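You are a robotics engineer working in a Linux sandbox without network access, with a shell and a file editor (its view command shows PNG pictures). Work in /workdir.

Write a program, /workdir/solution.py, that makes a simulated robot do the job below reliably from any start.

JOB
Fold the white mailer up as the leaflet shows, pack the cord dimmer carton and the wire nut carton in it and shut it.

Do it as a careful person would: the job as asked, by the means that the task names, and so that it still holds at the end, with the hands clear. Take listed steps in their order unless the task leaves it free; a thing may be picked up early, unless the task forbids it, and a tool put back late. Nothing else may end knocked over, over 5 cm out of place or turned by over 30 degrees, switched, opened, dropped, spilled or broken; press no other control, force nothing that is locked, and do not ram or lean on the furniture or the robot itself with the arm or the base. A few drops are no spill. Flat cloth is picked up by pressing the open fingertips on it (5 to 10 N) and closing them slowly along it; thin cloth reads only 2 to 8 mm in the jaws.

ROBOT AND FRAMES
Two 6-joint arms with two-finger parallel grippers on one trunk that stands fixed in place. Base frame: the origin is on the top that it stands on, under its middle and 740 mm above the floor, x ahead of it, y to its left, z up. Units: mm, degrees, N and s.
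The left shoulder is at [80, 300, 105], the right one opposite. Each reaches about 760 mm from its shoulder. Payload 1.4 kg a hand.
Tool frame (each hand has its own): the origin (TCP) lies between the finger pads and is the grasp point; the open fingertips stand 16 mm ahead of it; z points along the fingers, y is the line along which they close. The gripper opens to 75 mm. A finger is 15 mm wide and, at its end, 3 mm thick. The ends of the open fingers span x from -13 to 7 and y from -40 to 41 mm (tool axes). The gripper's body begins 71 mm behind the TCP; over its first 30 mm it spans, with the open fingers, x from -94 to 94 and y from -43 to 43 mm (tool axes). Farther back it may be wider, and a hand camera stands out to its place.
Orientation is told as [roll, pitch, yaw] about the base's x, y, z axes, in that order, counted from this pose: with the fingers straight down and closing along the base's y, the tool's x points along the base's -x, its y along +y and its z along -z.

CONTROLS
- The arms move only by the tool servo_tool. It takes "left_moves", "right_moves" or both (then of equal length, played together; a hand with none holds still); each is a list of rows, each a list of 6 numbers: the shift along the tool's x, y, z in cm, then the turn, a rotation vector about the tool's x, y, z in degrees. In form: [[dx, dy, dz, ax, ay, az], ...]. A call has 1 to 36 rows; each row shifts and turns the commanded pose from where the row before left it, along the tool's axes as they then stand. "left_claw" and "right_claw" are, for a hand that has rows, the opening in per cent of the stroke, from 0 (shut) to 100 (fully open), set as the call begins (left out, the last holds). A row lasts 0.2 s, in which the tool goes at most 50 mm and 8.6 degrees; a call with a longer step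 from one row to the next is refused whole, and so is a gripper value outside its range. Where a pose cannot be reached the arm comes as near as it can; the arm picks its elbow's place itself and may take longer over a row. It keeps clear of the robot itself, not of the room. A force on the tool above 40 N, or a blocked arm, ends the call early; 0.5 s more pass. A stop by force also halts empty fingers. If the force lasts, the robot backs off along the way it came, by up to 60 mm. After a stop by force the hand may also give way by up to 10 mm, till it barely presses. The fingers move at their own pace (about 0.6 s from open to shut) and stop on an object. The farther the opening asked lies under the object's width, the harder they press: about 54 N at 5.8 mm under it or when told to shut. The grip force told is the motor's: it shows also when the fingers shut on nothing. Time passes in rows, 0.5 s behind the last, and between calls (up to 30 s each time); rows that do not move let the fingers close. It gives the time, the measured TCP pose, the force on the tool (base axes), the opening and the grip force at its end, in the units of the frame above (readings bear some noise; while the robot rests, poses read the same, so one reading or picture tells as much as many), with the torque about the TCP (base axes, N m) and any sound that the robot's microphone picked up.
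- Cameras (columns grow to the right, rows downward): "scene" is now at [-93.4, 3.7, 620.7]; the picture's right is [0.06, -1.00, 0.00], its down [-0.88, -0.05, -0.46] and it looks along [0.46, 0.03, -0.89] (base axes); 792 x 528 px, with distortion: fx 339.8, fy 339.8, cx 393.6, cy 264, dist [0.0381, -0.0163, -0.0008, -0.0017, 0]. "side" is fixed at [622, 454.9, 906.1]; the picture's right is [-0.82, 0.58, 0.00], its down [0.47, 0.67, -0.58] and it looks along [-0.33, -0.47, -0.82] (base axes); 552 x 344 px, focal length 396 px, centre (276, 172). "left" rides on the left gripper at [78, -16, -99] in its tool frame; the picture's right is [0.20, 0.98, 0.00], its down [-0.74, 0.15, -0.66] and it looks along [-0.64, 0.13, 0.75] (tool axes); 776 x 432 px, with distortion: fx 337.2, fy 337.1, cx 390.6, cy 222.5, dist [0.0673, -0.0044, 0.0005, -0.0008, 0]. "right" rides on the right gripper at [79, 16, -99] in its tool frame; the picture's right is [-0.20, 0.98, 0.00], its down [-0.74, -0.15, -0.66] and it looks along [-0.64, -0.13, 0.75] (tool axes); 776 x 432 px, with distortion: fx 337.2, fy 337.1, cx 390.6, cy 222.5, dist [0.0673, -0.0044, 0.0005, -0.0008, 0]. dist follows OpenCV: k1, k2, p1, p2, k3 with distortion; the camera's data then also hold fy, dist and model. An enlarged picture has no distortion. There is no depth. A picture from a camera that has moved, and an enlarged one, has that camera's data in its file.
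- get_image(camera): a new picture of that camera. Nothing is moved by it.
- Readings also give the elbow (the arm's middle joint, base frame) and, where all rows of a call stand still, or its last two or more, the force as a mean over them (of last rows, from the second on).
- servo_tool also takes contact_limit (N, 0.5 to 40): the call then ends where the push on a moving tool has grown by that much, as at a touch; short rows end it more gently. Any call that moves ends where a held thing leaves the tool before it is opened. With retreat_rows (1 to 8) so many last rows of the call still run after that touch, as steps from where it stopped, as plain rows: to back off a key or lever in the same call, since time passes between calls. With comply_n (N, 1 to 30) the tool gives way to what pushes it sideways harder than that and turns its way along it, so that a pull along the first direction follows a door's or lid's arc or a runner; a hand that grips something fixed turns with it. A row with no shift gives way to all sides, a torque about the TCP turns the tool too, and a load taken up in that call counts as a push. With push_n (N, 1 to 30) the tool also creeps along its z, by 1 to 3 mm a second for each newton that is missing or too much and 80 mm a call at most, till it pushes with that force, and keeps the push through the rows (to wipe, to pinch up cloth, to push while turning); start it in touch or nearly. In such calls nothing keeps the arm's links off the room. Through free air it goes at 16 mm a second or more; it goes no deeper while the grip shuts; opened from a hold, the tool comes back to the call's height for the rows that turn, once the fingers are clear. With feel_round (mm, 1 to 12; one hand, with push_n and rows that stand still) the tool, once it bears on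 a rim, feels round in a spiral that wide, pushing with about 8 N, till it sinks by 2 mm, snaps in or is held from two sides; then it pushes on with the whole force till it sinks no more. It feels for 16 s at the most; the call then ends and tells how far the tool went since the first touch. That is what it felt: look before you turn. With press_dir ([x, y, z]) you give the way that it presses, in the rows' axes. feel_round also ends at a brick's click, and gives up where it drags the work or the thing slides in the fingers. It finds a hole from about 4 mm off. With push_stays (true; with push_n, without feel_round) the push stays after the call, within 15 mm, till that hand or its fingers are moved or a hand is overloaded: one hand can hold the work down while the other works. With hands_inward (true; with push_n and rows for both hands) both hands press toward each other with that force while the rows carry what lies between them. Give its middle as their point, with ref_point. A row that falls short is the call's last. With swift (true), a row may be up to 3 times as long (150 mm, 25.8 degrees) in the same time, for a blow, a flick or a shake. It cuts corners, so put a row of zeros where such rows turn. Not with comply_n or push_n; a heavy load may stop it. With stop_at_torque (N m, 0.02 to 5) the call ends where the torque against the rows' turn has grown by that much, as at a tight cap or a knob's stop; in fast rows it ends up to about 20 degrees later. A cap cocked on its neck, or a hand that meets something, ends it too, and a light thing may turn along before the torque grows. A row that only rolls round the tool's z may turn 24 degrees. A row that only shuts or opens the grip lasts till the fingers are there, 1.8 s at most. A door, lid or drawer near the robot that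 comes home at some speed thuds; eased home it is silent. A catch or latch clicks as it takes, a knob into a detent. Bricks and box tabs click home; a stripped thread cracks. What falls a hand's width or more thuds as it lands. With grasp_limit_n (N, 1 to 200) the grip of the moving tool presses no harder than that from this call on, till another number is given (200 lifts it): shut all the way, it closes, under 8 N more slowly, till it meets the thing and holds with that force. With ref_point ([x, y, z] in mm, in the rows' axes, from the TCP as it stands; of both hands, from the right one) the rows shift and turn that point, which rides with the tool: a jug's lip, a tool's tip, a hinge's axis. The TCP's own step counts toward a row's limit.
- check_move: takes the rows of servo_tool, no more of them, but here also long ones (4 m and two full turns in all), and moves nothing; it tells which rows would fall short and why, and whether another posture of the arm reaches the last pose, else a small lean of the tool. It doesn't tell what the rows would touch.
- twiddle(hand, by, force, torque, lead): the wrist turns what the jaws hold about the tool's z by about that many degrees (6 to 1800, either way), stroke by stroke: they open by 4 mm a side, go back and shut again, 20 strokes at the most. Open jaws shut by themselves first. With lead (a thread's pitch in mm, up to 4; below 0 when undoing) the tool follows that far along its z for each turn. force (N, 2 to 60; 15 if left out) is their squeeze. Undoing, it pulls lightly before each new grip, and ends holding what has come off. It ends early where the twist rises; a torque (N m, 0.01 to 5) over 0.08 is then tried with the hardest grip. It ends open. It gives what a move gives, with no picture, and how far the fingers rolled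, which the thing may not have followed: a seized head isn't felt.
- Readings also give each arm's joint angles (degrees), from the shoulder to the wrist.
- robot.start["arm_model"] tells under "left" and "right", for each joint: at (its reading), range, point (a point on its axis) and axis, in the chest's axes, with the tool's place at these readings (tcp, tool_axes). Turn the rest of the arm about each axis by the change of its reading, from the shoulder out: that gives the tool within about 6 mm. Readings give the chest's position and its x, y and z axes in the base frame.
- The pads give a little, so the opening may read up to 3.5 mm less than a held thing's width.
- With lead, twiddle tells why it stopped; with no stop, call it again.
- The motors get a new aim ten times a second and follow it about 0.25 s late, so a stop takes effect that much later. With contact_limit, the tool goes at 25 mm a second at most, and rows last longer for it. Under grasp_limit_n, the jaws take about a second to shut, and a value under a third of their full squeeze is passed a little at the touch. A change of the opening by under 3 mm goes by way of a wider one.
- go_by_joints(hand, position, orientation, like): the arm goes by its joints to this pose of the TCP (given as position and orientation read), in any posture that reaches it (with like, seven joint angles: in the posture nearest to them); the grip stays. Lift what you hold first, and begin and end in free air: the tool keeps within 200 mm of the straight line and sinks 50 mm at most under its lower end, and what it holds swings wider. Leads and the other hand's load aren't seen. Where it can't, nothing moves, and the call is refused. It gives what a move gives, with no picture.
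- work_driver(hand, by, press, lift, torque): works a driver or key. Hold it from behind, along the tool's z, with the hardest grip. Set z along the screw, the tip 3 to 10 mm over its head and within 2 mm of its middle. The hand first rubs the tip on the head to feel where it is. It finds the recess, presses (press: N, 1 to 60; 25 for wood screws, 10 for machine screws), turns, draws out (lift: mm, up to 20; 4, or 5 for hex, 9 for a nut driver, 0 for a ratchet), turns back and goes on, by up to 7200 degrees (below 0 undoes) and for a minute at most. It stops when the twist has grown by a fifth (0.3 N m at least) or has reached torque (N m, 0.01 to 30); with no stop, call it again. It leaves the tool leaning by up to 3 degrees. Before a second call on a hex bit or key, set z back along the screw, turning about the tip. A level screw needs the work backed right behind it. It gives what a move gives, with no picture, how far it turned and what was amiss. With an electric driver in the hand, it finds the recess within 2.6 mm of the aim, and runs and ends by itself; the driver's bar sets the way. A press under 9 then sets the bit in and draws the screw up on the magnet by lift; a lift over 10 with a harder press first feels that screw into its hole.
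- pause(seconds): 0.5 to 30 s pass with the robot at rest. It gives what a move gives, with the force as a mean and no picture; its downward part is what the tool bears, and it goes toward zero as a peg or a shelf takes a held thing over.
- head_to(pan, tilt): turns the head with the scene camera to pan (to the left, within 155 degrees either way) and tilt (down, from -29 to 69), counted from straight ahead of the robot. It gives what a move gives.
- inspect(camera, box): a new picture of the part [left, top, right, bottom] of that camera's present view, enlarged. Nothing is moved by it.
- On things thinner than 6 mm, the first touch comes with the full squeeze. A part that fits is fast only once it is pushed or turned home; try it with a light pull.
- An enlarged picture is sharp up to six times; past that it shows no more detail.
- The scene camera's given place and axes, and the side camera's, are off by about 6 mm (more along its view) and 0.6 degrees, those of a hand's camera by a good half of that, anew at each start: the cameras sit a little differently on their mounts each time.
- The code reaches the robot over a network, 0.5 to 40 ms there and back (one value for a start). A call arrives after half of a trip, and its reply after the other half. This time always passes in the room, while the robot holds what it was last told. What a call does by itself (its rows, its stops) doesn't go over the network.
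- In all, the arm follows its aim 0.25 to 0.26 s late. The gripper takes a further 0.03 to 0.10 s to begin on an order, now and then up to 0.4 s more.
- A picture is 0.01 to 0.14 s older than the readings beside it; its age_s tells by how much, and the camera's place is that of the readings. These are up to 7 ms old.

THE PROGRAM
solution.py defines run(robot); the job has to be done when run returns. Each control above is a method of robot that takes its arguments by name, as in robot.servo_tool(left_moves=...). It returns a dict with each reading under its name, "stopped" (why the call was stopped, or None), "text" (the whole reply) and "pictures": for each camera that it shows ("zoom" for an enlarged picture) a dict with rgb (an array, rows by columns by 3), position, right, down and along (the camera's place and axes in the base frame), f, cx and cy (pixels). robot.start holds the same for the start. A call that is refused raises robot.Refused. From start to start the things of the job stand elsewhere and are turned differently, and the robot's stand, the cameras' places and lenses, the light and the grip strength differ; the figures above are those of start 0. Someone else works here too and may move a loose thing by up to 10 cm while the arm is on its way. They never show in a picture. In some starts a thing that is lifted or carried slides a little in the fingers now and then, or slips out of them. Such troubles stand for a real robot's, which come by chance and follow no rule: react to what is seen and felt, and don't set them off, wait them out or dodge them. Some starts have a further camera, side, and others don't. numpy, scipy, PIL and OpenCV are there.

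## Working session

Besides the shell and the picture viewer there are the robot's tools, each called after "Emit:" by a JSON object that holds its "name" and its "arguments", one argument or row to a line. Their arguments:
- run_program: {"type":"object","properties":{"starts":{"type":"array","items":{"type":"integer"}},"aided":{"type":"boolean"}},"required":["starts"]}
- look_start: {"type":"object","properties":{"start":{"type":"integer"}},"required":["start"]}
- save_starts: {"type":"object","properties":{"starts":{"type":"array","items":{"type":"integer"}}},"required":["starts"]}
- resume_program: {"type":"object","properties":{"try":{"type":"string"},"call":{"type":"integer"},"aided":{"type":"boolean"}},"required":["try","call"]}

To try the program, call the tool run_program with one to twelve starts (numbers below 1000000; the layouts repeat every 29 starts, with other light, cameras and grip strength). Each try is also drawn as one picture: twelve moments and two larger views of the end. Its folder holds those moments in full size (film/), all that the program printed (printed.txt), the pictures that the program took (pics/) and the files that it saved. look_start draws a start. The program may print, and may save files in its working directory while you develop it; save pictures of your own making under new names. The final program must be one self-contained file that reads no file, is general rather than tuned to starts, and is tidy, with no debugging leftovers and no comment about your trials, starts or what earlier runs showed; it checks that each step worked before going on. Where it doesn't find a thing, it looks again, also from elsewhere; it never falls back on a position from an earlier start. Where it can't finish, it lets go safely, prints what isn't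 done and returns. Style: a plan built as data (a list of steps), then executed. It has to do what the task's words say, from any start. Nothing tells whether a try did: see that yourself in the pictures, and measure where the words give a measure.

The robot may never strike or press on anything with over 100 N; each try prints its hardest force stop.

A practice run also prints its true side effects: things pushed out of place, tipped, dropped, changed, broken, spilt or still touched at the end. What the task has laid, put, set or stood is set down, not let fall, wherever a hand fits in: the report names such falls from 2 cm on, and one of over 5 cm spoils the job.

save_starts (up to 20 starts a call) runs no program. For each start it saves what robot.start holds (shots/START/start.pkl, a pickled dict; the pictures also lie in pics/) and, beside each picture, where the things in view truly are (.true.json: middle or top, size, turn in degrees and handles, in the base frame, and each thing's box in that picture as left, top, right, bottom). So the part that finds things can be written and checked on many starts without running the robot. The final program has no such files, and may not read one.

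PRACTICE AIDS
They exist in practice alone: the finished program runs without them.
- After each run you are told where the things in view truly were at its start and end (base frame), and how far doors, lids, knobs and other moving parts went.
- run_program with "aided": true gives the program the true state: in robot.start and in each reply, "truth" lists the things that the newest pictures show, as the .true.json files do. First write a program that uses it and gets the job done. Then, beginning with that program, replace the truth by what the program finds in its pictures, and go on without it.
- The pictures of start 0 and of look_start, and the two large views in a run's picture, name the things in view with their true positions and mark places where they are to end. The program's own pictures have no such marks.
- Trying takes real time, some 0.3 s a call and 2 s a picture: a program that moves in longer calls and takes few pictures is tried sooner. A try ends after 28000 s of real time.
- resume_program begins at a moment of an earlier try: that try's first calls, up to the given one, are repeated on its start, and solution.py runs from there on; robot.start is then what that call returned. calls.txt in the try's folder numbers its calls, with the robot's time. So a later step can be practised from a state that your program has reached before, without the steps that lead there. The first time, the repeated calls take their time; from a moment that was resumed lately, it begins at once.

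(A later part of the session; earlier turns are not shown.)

View /workdir/pics/ov0.png

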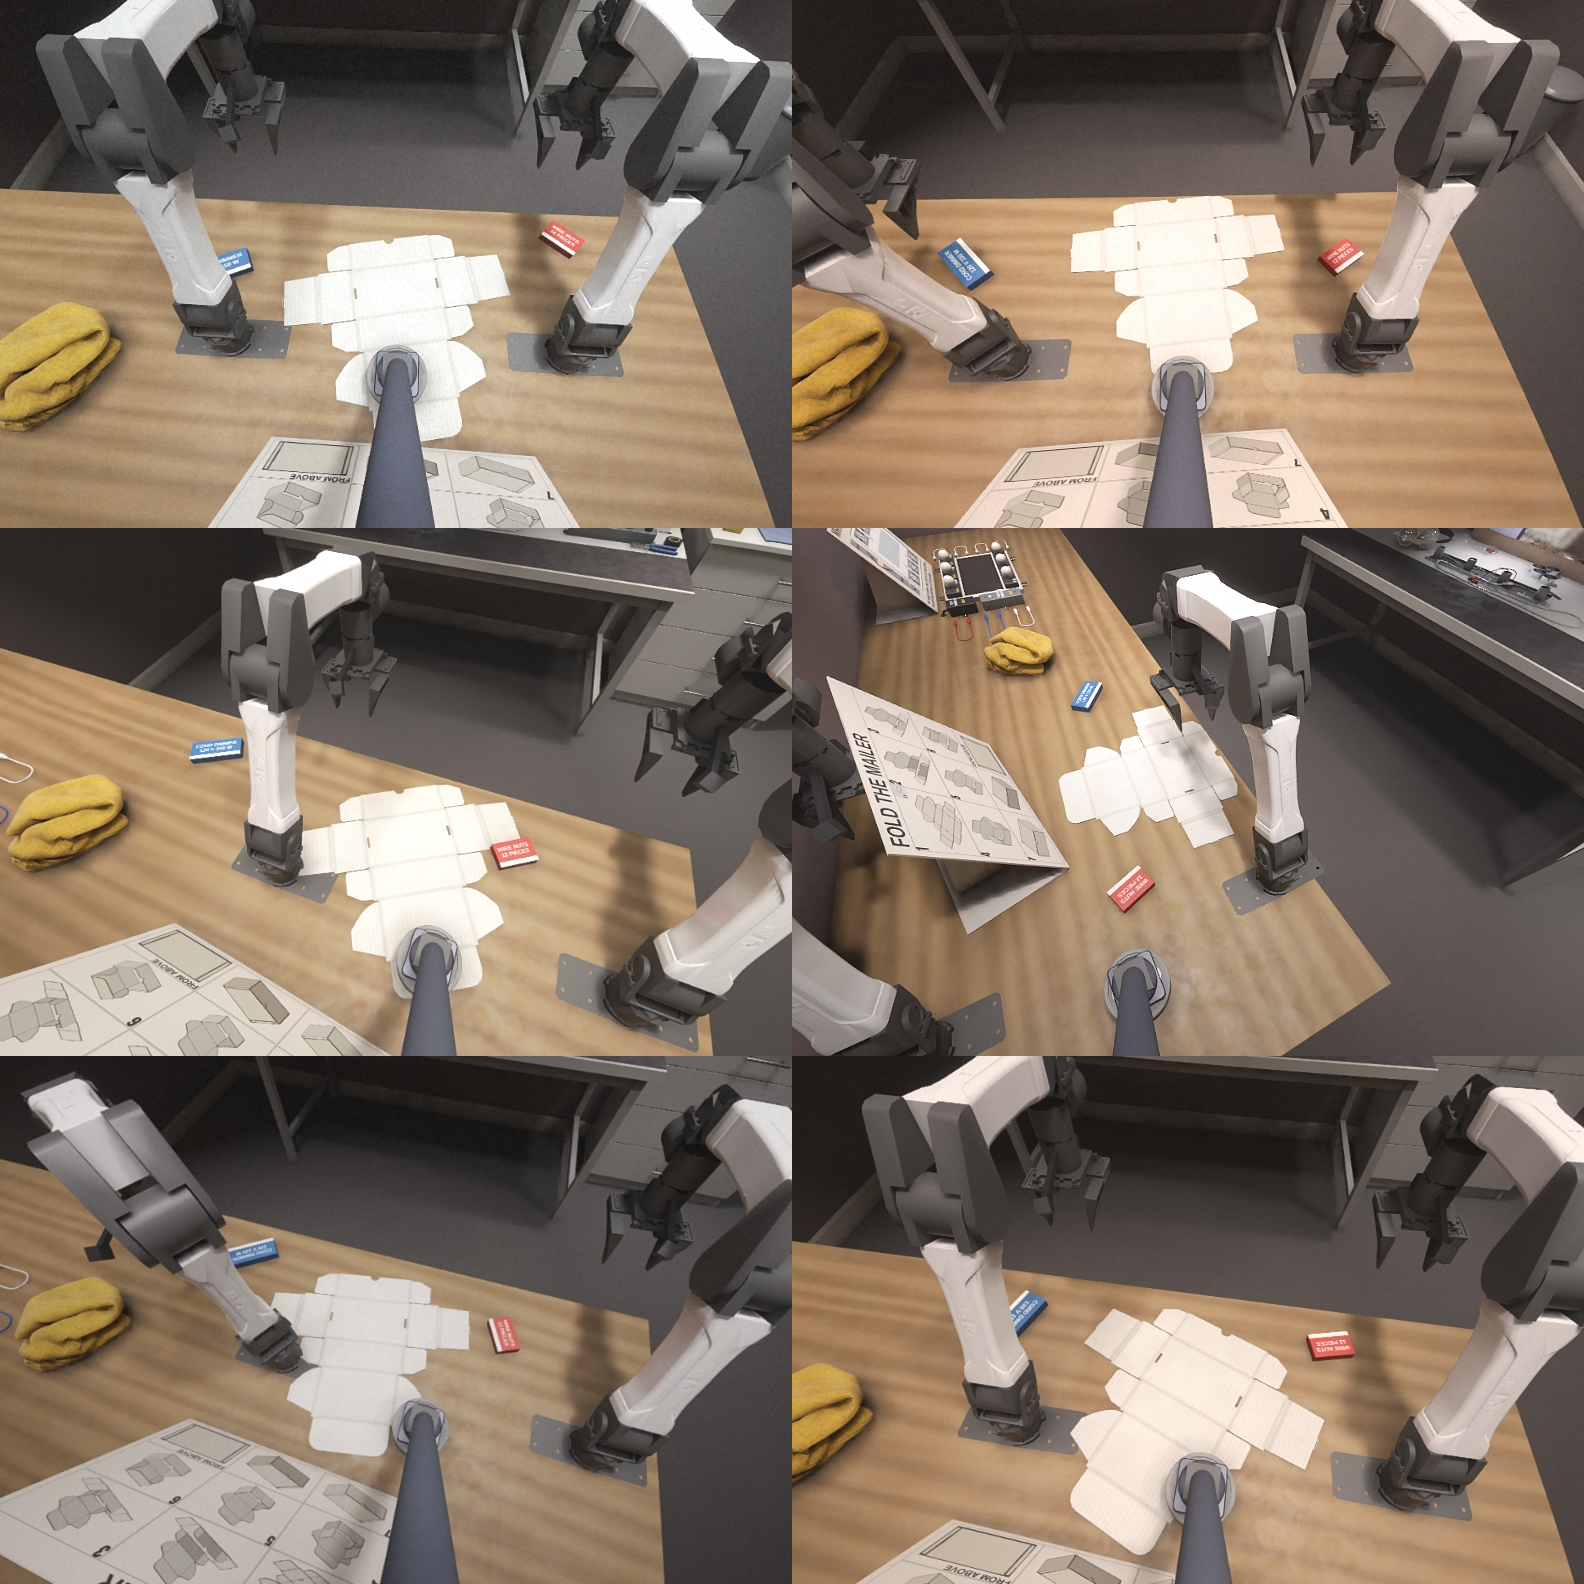

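View /workdir/pics/ov6.png

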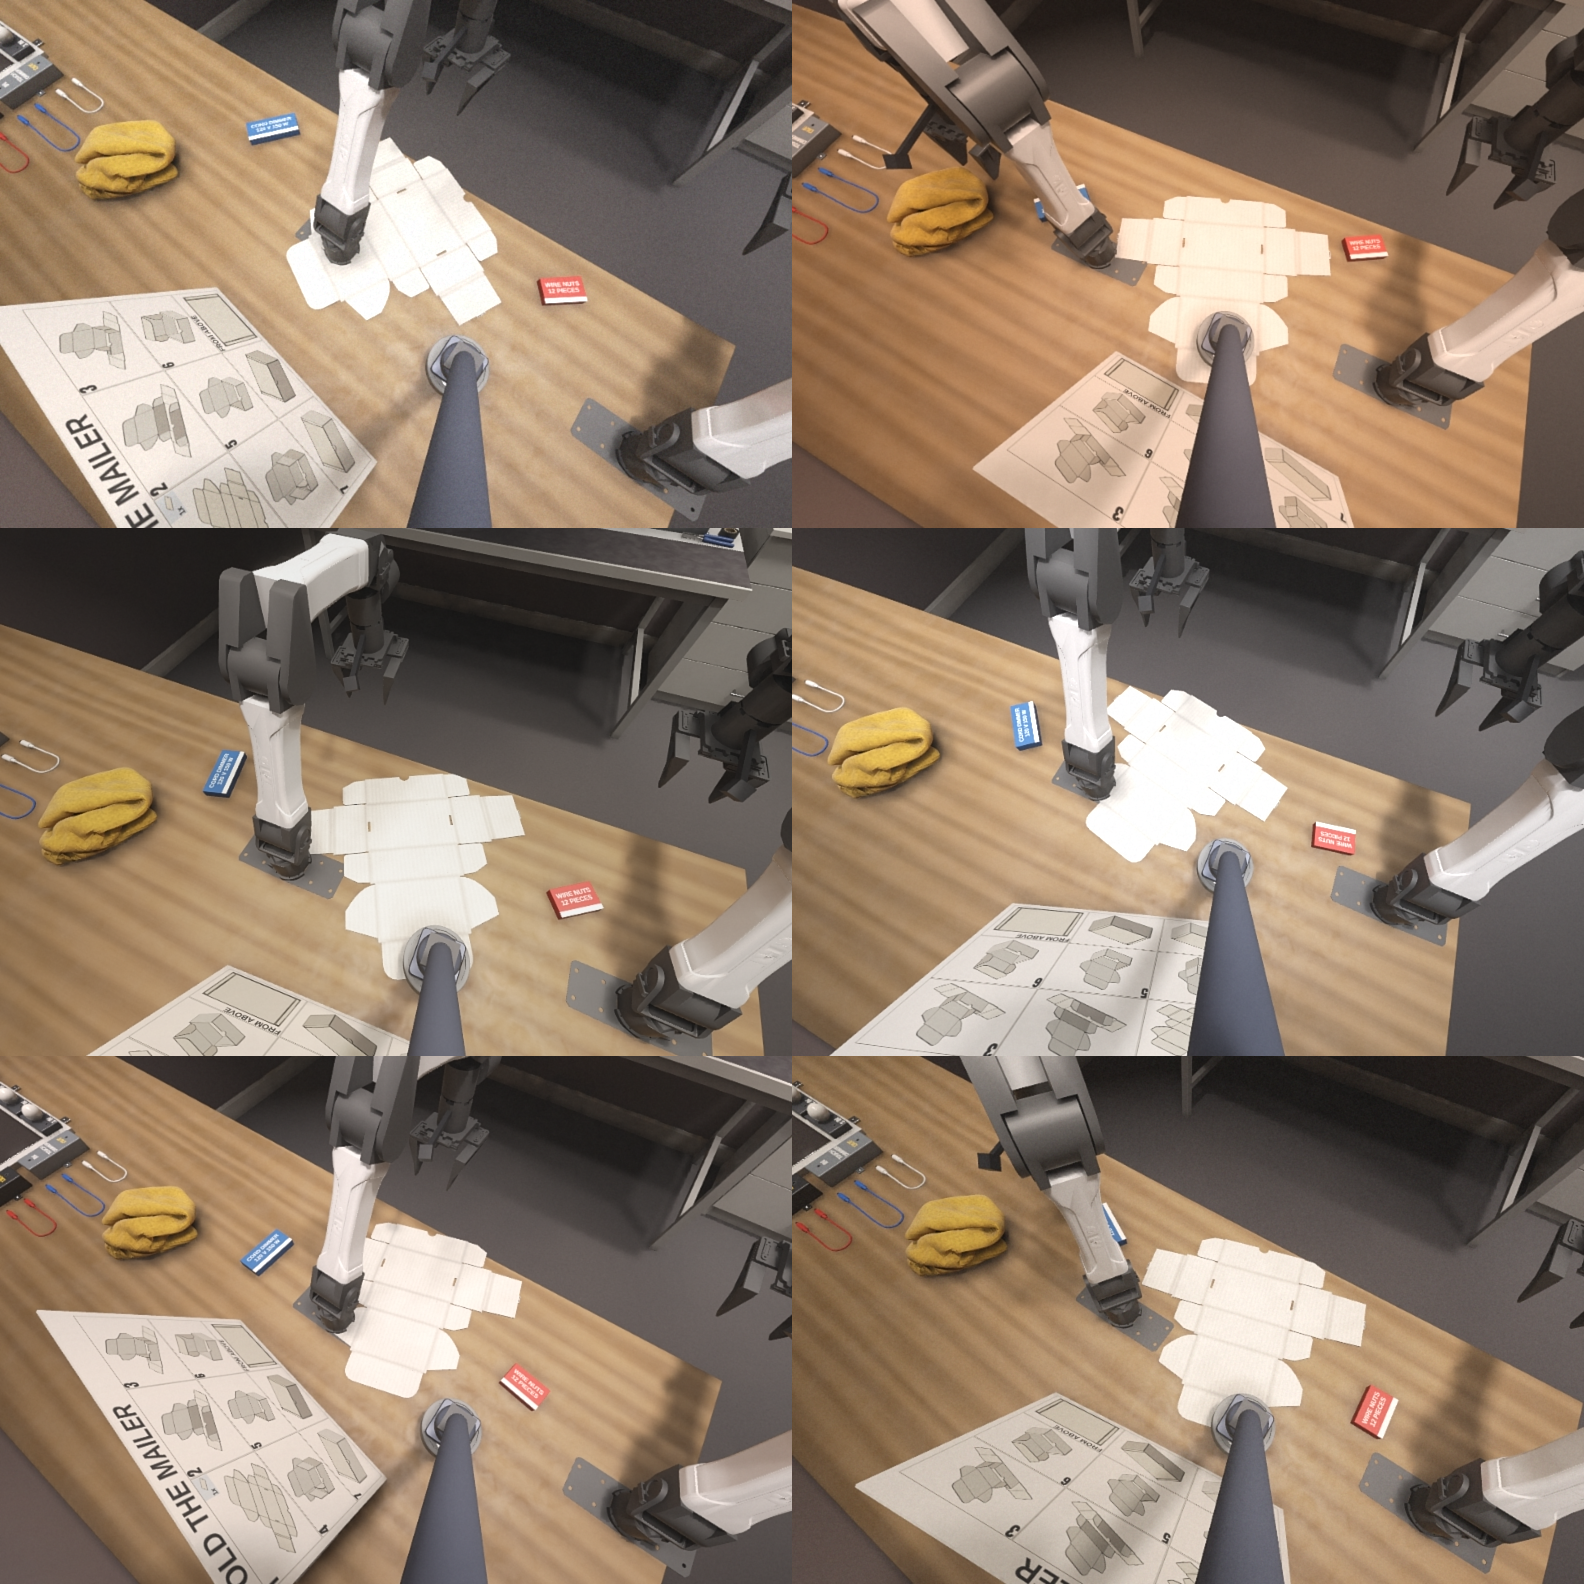

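View /workdir/pics/ov12.png

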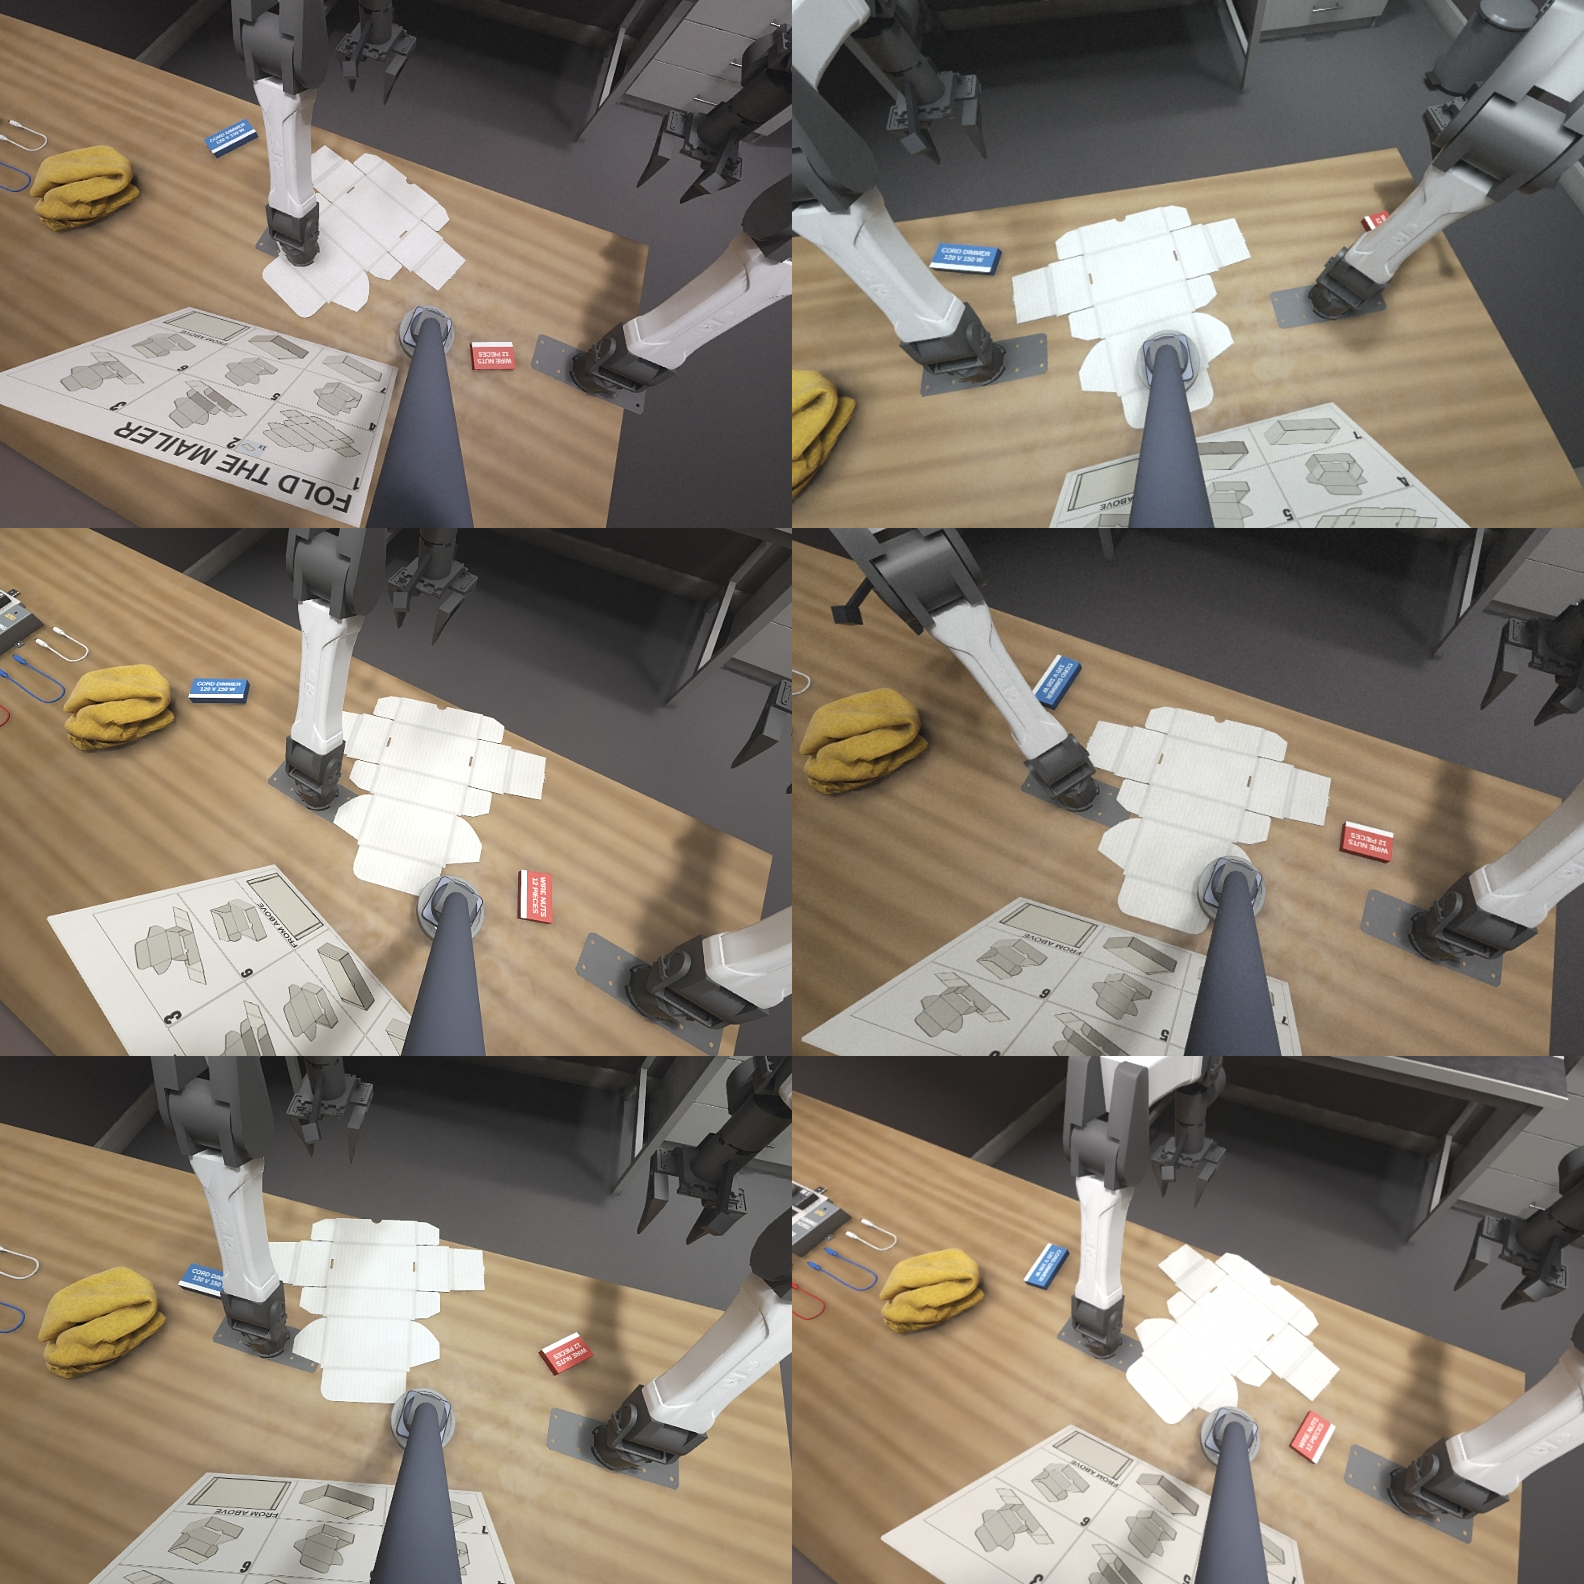

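View /workdir/pics/ov18.png

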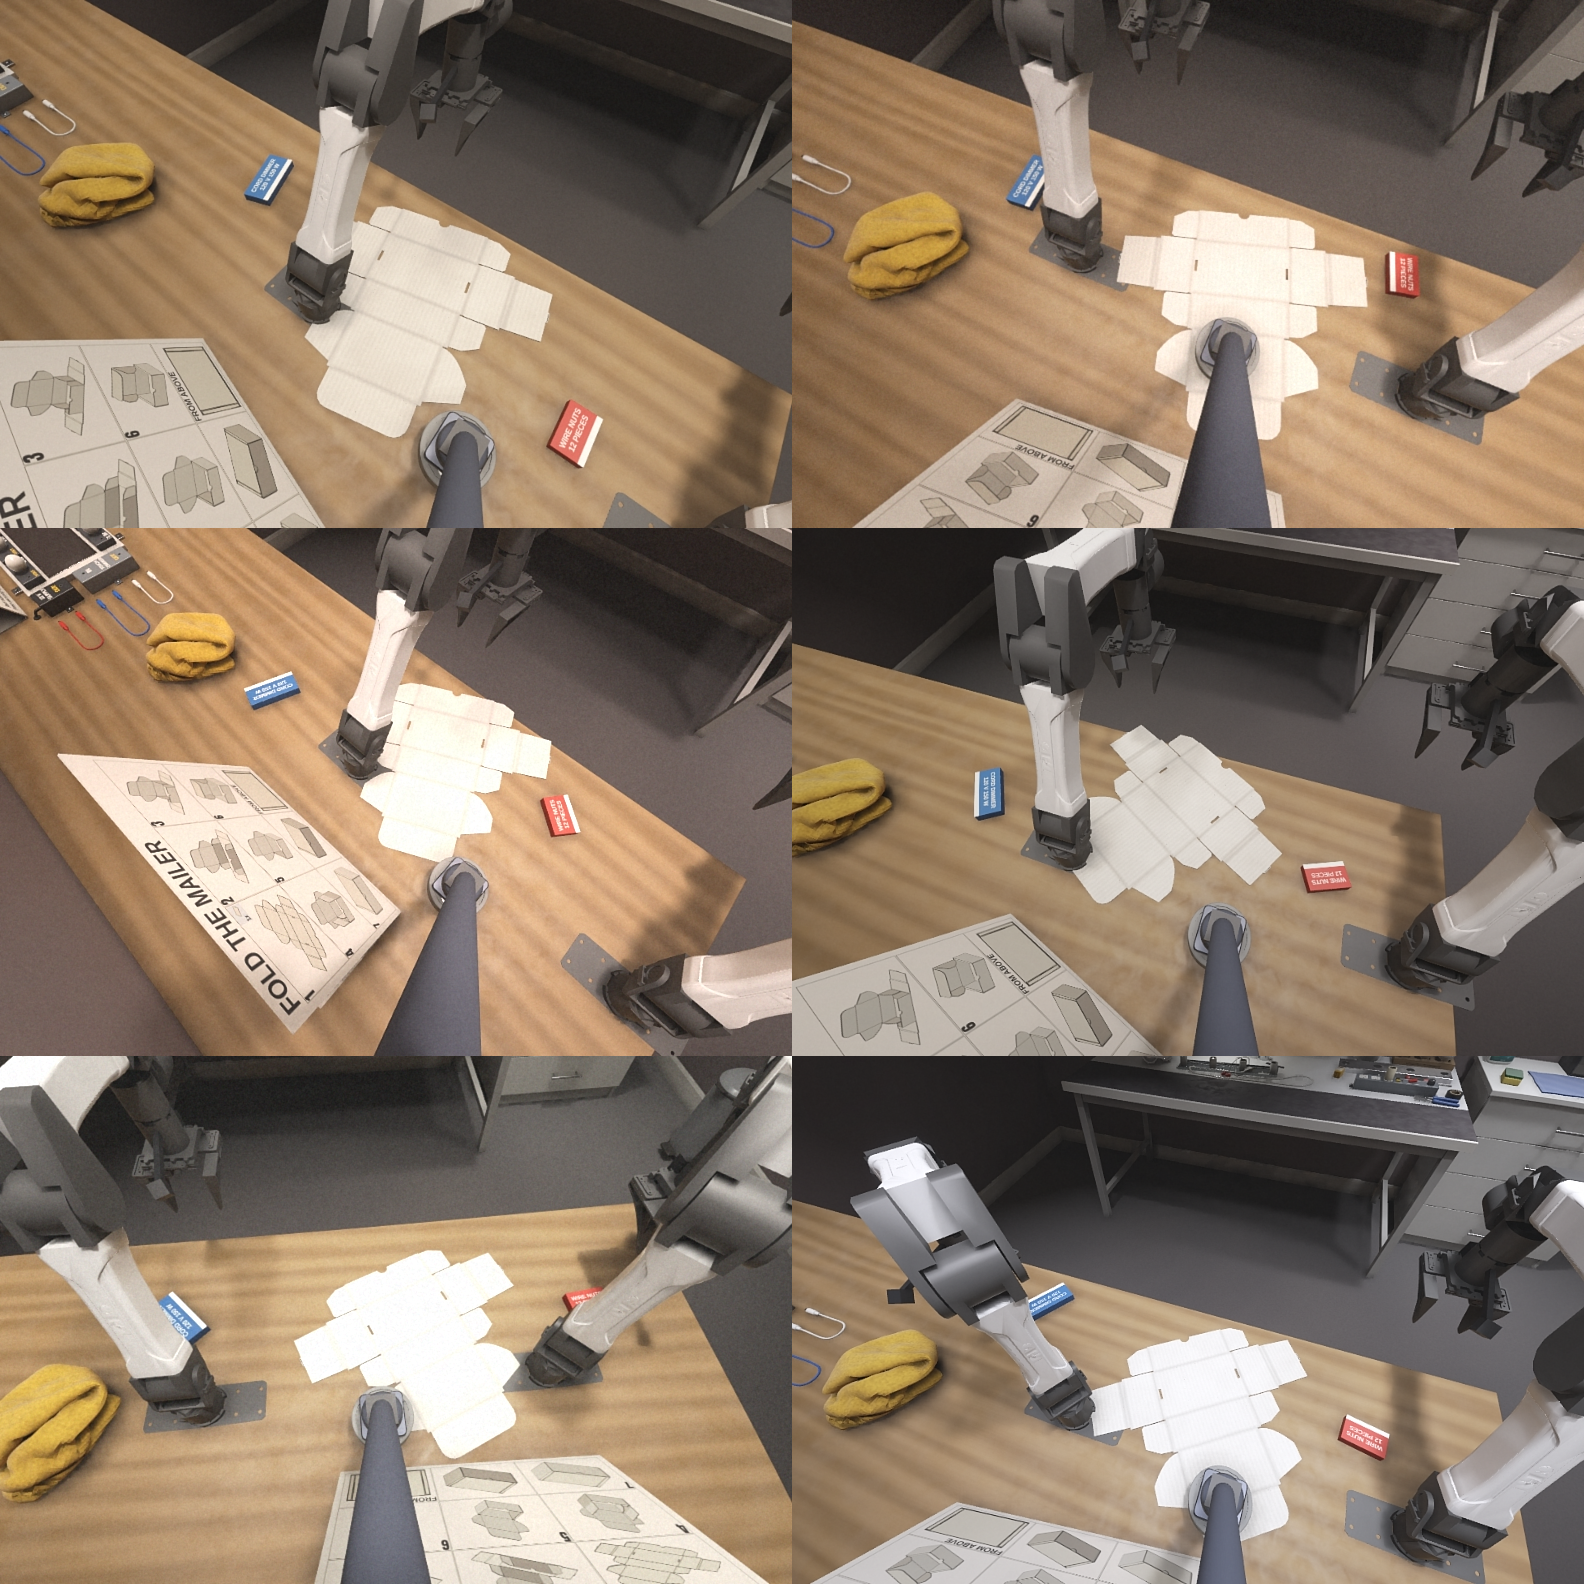

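View /workdir/pics/ov24.png

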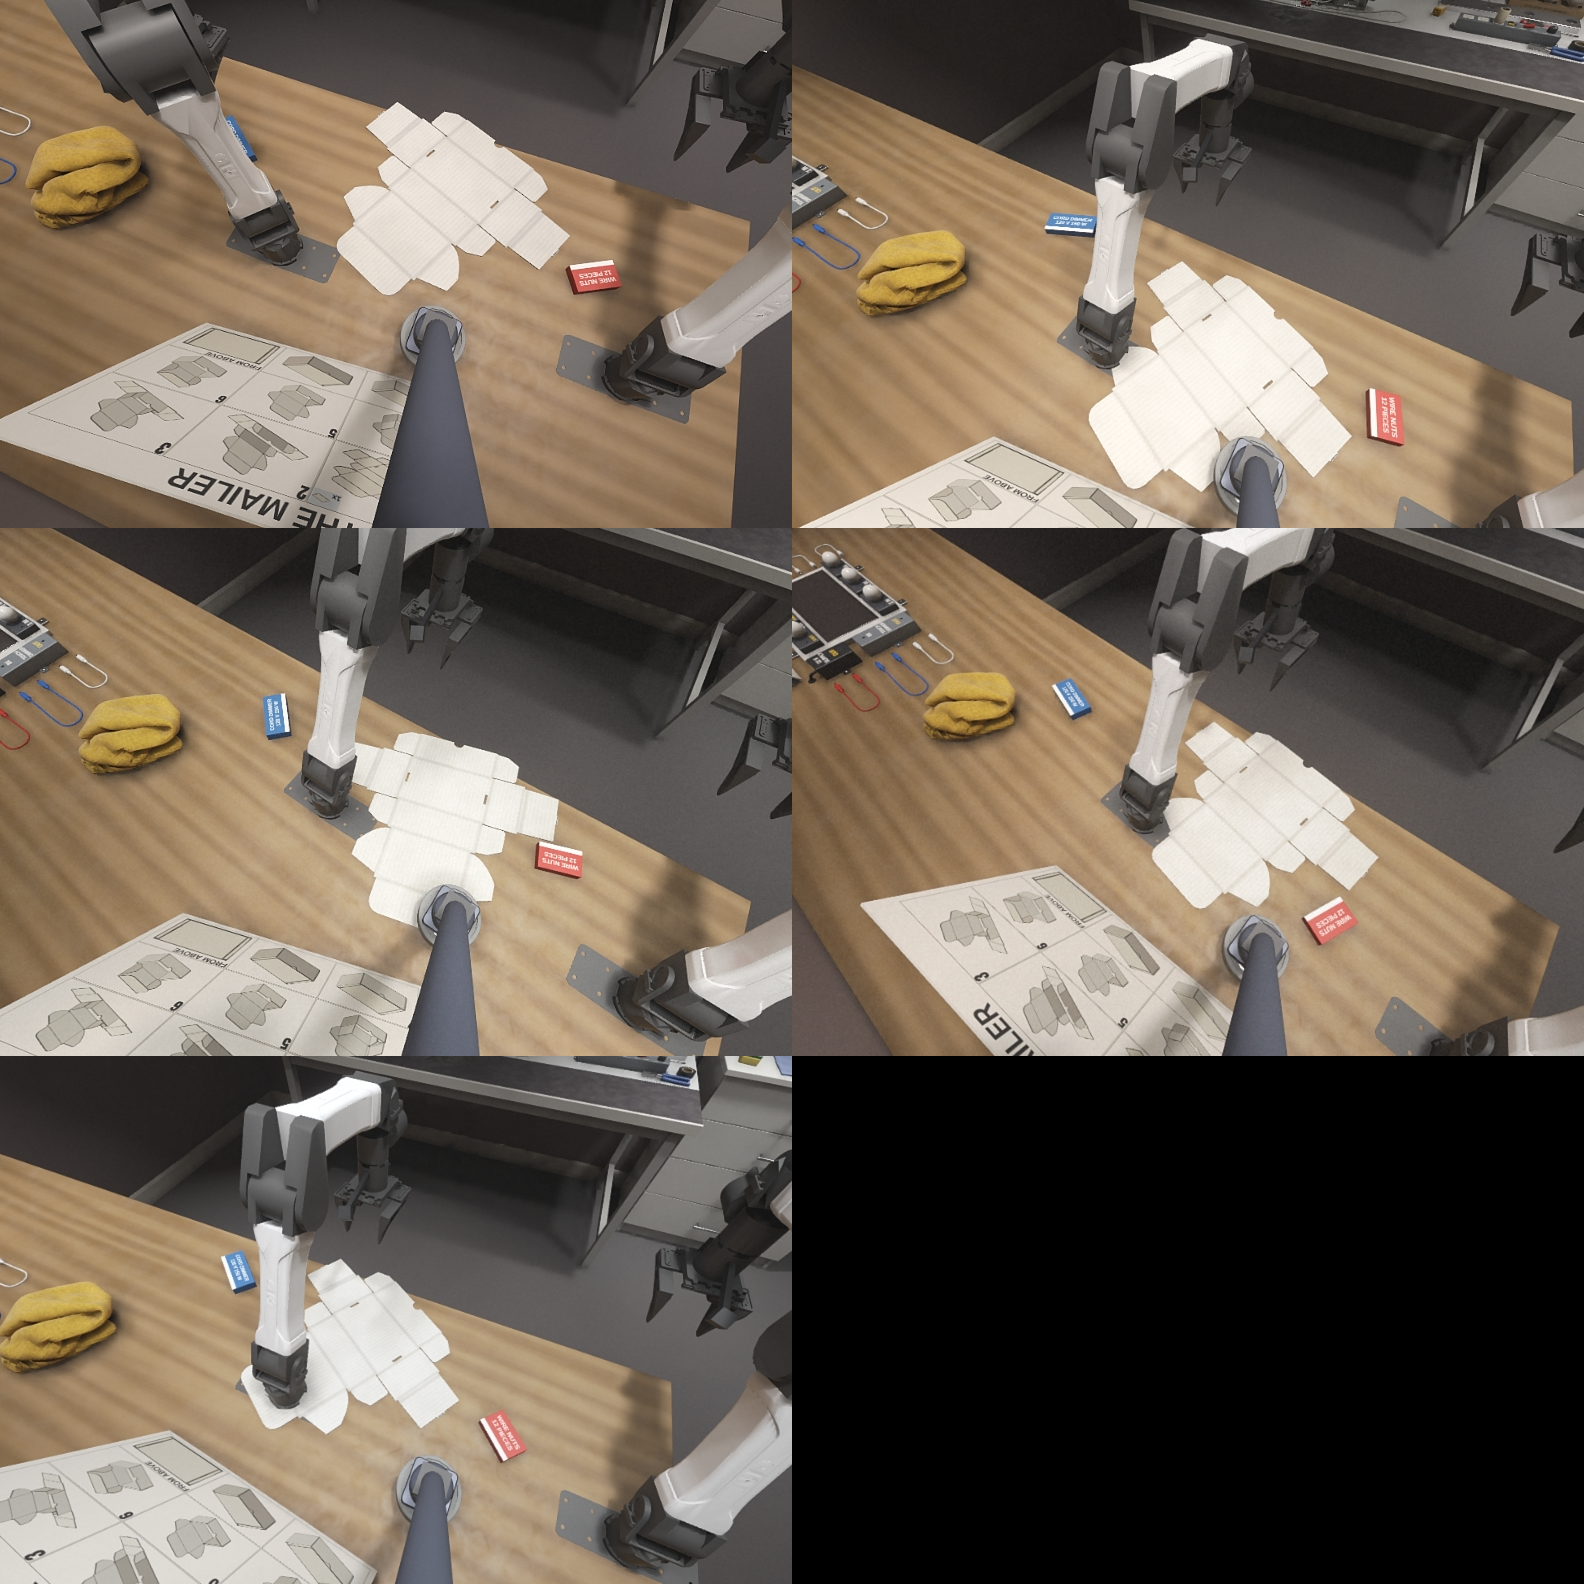

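```bash
cd /workdir; cat > solution.py <<'EOF'
import numpy as np, cv2, json
def run(robot):
    r = robot.inspect(camera='scene', box=[20,140,290,410])
    print(r.keys()); print(r['text'])
    r = robot.head_to(pan=25, tilt=35)
    print(r.keys(), r['pictures'].keys()); print(r['text'])
    print(json.dumps(r.get('truth')))
    r = robot.inspect(camera='scene', box=[250,150,600,450])
    r = robot.head_to(pan=-30, tilt=50)
    r = robot.inspect(camera='scene', box=[230,150,470,350])
    print(json.dumps(r.get('truth')))
EOF
```

```text
(no output)
```

Emit:
{"name": "run_program", "arguments": {
  "starts": [3],
  "aided": true
}}

```text
start 3: the program ran to its end; ended at 4 s after 5 calls; force stops 0; side effects: none; picture: runs/003_start3/film.png
truly, at the start (base frame, mm): white mailer middle [398.0, -248.0, 2.0], turned -4.0 degrees; cord dimmer carton middle [732.0, -126.0, 9.0], turned -37.0 degrees; white mailer inside top [398.0, -244.0, 3.0], turned -4.0 degrees; wire nut carton middle [155.0, -43.0, 9.0], turned 110.0 degrees; white mailer front wall middle [393.0, -330.0, 2.0], turned to 0.0 degrees (shut 90.0, open 0.0); mailer leaflet middle [431.0, 191.0, 133.0], turned 13.0 degrees; white mailer right front ear middle [500.0, -336.0, 2.0], turned to -0.0 degrees (shut 90.0, open 0.0); white mailer left front ear middle [286.0, -322.0, 2.0], turned to -0.0 degrees (shut 90.0, open 0.0); white mailer right outer wall middle [518.0, -255.0, 2.0], turned to -0.0 degrees (shut 90.0, open 0.0); white mailer back wall middle [404.0, -165.0, 2.0], turned to -0.0 degrees (shut 90.0, open 0.0); white mailer left outer wall middle [278.0, -240.0, 2.0], turned to -0.0 degrees (shut 90.0, open 0.0); white mailer right wall top middle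 [553.0, -258.0, 2.0], turned to -0.0 degrees (shut 90.0, open 0.0); white mailer left wall top middle [244.0, -238.0, 2.0], turned to -0.0 degrees (shut 90.0, open 0.0); white mailer right back ear middle [511.0, -173.0, 2.0], turned to 0.0 degrees (shut 90.0, open 0.0); white mailer left back ear middle [296.0, -159.0, 2.0], turned to 0.0 degrees (shut 90.0, open 0.0); white mailer right inner wall middle [587.0, -260.0, 2.0], turned to -0.0 degrees (shut 90.0, open 0.0)
truly, at the end (base frame, mm): white mailer middle [398.0, -248.0, 2.0], turned -4.0 degrees; cord dimmer carton middle [732.0, -126.0, 9.0], turned -37.0 degrees; white mailer inside top [398.0, -244.0, 3.0], turned -4.0 degrees; wire nut carton middle [155.0, -43.0, 9.0], turned 110.0 degrees; white mailer front wall middle [393.0, -330.0, 2.0], turned to 0.0 degrees (shut 90.0, open 0.0); mailer leaflet middle [431.0, 191.0, 133.0], turned 13.0 degrees; white mailer right front ear middle [500.0, -336.0, 2.0], turned to -0.0 degrees (shut 90.0, open 0.0); white mailer left front ear middle [286.0, -322.0, 2.0], turned to -0.0 degrees (shut 90.0, open 0.0); white mailer right outer wall middle [518.0, -255.0, 2.0], turned to -0.0 degrees (shut 90.0, open 0.0); white mailer back wall middle [404.0, -165.0, 2.0], turned to -0.0 degrees (shut 90.0, open 0.0); white mailer left outer wall middle [278.0, -240.0, 2.0], turned to -0.0 degrees (shut 90.0, open 0.0); white mailer right wall top middle [553.0, -258.0, 2.0], turned to -0.0 degrees (shut 90.0, open 0.0); white mailer left wall top middle [244.0, -238.0, 2.0], turned to -0.0 degrees (shut 90.0, open 0.0); white mailer right back ear middle [511.0, -173.0, 2.0], turned to 0.0 degrees (shut 90.0, open 0.0); white mailer left back ear middle [296.0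, -159.0, 2.0], turned to 0.0 degrees (shut 90.0, open 0.0); white mailer right inner wall middle [587.0, -260.0, 2.0], turned to -0.0 degrees (shut 90.0, open 0.0)
truly, parts that move: white mailer front wall turns from 90 (shut) to 0 (open) degrees: 0 at the start, 0 to 0 on the way, 0 at the end; white mailer right front ear turns from 90 (shut) to 0 (open) degrees: -0 at the start, -0 to -0 on the way, -0 at the end; white mailer left front ear turns from 90 (shut) to 0 (open) degrees: -0 at the start, -0 to -0 on the way, -0 at the end; white mailer right outer wall turns from 90 (shut) to 0 (open) degrees: -0 at the start, -0 to -0 on the way, -0 at the end; white mailer back wall turns from 90 (shut) to 0 (open) degrees: -0 at the start, -0 to -0 on the way, -0 at the end; white mailer left outer wall turns from 90 (shut) to 0 (open) degrees: -0 at the start, -0 to -0 on the way, -0 at the end; white mailer right wall top turns from 90 (shut) to 0 (open) degrees: -0 at the start, -0 to -0 on the way, -0 at the end; white mailer left wall top turns from 90 (shut) to 0 (open) degrees: -0 at the start, -0 to -0 on the way, -0 at the end
arton", "centre": [155.0, -43.0, 9.0], "size": [75.0, 48.0, 18.0], "yaw": 110.0, "tilt": 0, "foot_top_z": [0.0, 18.0]}, {"name": "white mailer front wall", "centre": [393.0, -330.0, 2.0], "moves": "turns", "axis": [-1.0, 0.06, 0.0], "pivot": [395.0, -299.0, 2.0], "now": 0.0, "shut_open": [90.0, 0.0]}, {"name": "mailer leaflet", "centre": [431.0, 191.0, 133.0], "size": [420.0, 193.0, 265.0], "yaw": 13.0, "tilt": 0, "foot_top_z": [0.0, 265.0]}, {"name": "white mailer right front ear", "centre": [500.0, -336.0, 2.0], "handles": [[517.0, -333.0, 2.0]], "moves": "turns", "axis": [-0.06, -1.0, 0.0], "pivot": [477.0, -337.0, 2.0], "now":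 -0.0, "shut_open": [90.0, 0.0]}, {"name": "white mailer left front ear", "centre": [286.0, -322.0, 2.0], "handles": [[269.0, -317.0, 2.0]], "moves": "turns", "axis": [0.06, 1.0, 0.0], "pivot": [308.0, -326.0, 2.0], "now": -0.0, "shut_open": [90.0, 0.0]}, {"name": "white mailer right outer wall", "centre": [518.0, -255.0, 2.0], "moves": "turns", "axis": [-0.06, -1.0, 0.0], "pivot": [486.0, -253.0, 2.0], "now": -0.0, "shut_open": [90.0, 0.0]}, {"name": "white mailer back wall", "centre": [404.0, -165.0, 2.0], "moves": "turns", "axis": [1.0, -0.06, 0.0], "pivot": [401.0, -196.0, 2.0], "now": -0.0, "shut_open": [90.0, 0.0]}, {"name": "white mailer left outer wall", "centre": [278.0, -240.0, 2.0], "moves": "turns", "axis": [0.06, 1.0, 0.0], "pivot": [310.0, -242.0, 2.0], "now": -0.0, "shut_open": [90.0, 0.0]}, {"name": "white mailer right wall top", "centre": [553.0, -258.0, 2.0], "moves": "turns", "axis": [-0.06, -1.0, 0.0], "pivot": [549.0, -257.0, 2.0], "now": -0.0, "shut_open": [90.0, 0.0]}, {"name": "white mailer left wall top", "centre": [244.0, -238.0, 2.0], "moves": "turns", "axis": [0.06, 1.0, 0.0], "pivot": [247.0, -238.0, 2.0], "now": -0.0, "shut_open": [90.0, 0.0]}, {"name": "white mailer right back ear", "centre": [511.0, -173.0, 2.0], "handles": [[527.0, -178.0, 2.0]], "moves": "turns", "axis": [-0.06, -1.0, 0.0], "pivot": [488.0, -170.0, 2.0], "now": 0.0, "shut_open": [90.0, 0.0]}, {"name": "white mailer left back ear", "centre": [296.0, -159.0, 2.0], "handles": [[279.0, -162.0, 2.0]], "moves": "turns", "axis": [0.06, 1.0, 0.0], "pivot": [319.0, -159.0, 2.0], "now": 0.0, "shut_open": [90.0, 0.0]}, {"name": "white mailer right inner wall", "centre": [587.0, -260.0, 2.0], "handles": [[610.0, -261.0, 2.0]], "moves": "turns", "axis": [-0.06, -1.0, 0.0], "pivot": [556.0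, -258.0, 2.0], "now": -0.0, "shut_open": [90.0, 0.0]}]
```

```bash
cd /workdir; ls -R runs/003_start3 | head -60; cat runs/003_start3/calls.txt; cut -c1-400 runs/003_start3/printed.txt | head -40; for i in 0 1 2 3 4 5 6 7 8 9; do python3 - <<EOF
import pickle
d=pickle.load(open('shots/$i/start.pkl','rb'))
print(d['left_position'],d['left_orientation'],d['right_position'],d['right_orientation'])
EOF
done
```

```text
runs/003_start3:
calls.txt
film
film.png
pics
printed.txt
solution.py

runs/003_start3/film:
00_0s.png
01_0s.png
02_0s.png
03_0s.png
04_0s.png
05_0s.png
06_4s.png
07_4s.png
08_4s.png
09_4s.png
10_4s.png
11_4s.png

runs/003_start3/pics:
000_left.json
000_left.png
000_right.json
000_right.png
000_scene.json
000_scene.png
000_side.json
000_side.png
001_zoom.json
001_zoom.png
003_zoom.json
003_zoom.png
005_zoom.json
005_zoom.png
1 0.1 s inspect
2 1.7 s head_to
3 1.8 s inspect
4 3.5 s head_to
5 3.5 s inspect
dict_keys(['stopped', 'text', '1.96 times; it has an f, cx and cy of its own', 'truth', 'pictures'])
1.96 times; it has an f, cx and cy of its own
dict_keys(['stopped', 'text', 't', 'left_position', 'left_orientation', 'left_ft_force', 'left_moment', 'left_width', 'left_grasp_force', 'left_joint angles', 'left_elbow', 'right_position', 'right_orientation', 'right_ft_force', 'right_moment', 'right_width', 'right_grasp_force', 'right_joint angles', 'right_elbow', 'chest position', 'chest axes', 'head pan, tilt', 'truth', 'pictures']) dict_keys
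t: 1.7
left_position: [396.3, 299.3, 130.6]
left_orientation: [0.2, 0.4, 0.2]
left_ft_force: [-0.3, 1.1, 0.1]
left_moment: [0.01, -0.01, 0.0]
left_width: 75.0
left_grasp_force: 0.0
left_joint angles: [0.2, 24.9, 0.0, 72.9, 82.6, 90.2, 0.4]
left_elbow: [191.0, 299.9, 345.0]
right_position: [399.6, -297.7, 130.2]
right_orientation: [0.2, -0.4, -0.1]
right_ft_force: [-0.4, 0.0, 0.5]
right_moment: [0.01, 0.0, -0.03]
right_width: 75.0
right_grasp_force: 0.0
right_joint angles: [0.3, 24.9, 0.0, 72.9, 81.8, 89.8, 0.4]
right_elbow: [191.1, -299.0, 345.3]
chest position: [0.1, 0.1, 104.9]
chest axes: [[1.0, 0.0, 0.0], [0.0, 1.0, 0.0], [0.0, 0.0, 1.0]]
head pan, tilt: [25.0, 35.0]
[{"name": "white mailer", "centre": [398.0, -248.0, 2.0], "size": [176.0, 103.0, 3.0], "yaw": -4.0, "tilt": 0, "foot_top_z": [0.0, 3.0]}, {"name": "cord dimmer carton", "centre": [732.0, -126.0, 9.0], "size": [110.0, 50.0, 18.0], "yaw": -37.0, "tilt": 0, "foot_top_z": [0.0, 18.0]}, {"name": "white mailer inside", "top": [398.0, -244.0, 3.0], "size": [132.0, 76.0], "yaw": -4.0}, {"name": "wire nut 
[{"name": "white mailer", "centre": [398.0, -248.0, 2.0], "size": [176.0, 103.0, 3.0], "yaw": -4.0, "tilt": 0, "foot_top_z": [0.0, 3.0]}, {"name": "cord dimmer carton", "centre": [732.0, -126.0, 9.0], "size": [110.0, 50.0, 18.0], "yaw": -37.0, "tilt": 0, "foot_top_z": [0.0, 18.0]}, {"name": "white mailer inside", "top": [398.0, -244.0, 3.0], "size": [132.0, 76.0], "yaw": -4.0}, {"name": "wire nut 
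[398.0, 297.8, 137.7] [-0.2, 0.0, 0.1] [398.7, -298.6, 130.6] [0.0, -0.2, -0.4]
[246.4, 488.4, 130.9] [0.4, 0.2, 0.1] [398.8, -297.7, 130.5] [0.1, -0.2, -0.1]
[399.3, 297.5, 119.1] [-0.2, -0.3, 0.1] [397.5, -298.1, 130.9] [0.3, 0.1, -0.2]
[396.3, 299.3, 130.6] [0.2, 0.4, 0.2] [399.6, -297.8, 130.2] [0.2, -0.4, -0.1]
[158.6, 539.5, 136.8] [0.5, 0.3, 0.1] [398.9, -297.7, 130.6] [0.3, -0.3, -0.2]
[398.0, 297.8, 138.2] [-0.2, 0.1, 0.1] [398.4, -298.5, 130.5] [0.1, -0.1, -0.2]
[400.0, 298.2, 115.0] [0.0, -0.4, 0.2] [398.4, -298.3, 131.1] [0.1, -0.2, -0.2]
[82.8, 569.8, 111.6] [0.1, 0.0, 0.2] [399.3, -298.0, 130.8] [0.2, -0.3, -0.1]
[396.7, 297.9, 131.8] [-0.2, 0.3, 0.1] [397.5, -297.9, 130.8] [0.2, 0.0, -0.2]
[398.5, 297.7, 128.5] [-0.2, -0.1, 0.1] [399.1, -298.3, 130.7] [0.2, -0.3, -0.1]
```

```bash
cd /workdir; python3 -c "
import cv2,numpy as np
a=cv2.imread('runs/003_start3/pics/001_zoom.png');b=cv2.imread('runs/003_start3/pics/003_zoom.png');c=cv2.imread('runs/003_start3/pics/005_zoom.png')
print(a.shape,b.shape,c.shape)
a=cv2.rotate(a,cv2.ROTATE_90_CLOCKWISE)
H=max(a.shape[0],c.shape[0])
f=lambda i: np.pad(i,((0,H-i.shape[0]),(0,0),(0,0)))
cv2.imwrite('pics/t.png',np.hstack([f(a),f(c)]))
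"; cat runs/003_start3/pics/005_zoom.json
```

```text
(524, 792, 3) (524, 792, 3) (524, 792, 3)
{"position": [-89.9, -40.4, 636.7], "right": [-0.4989, -0.8667, 0.0], "down": [-0.6635, 0.382, -0.6433], "along": [0.5575, -0.3209, -0.7656], "f": 890.8, "cx": 508.5, "cy": 298.0, "age_s": 0.029}
```

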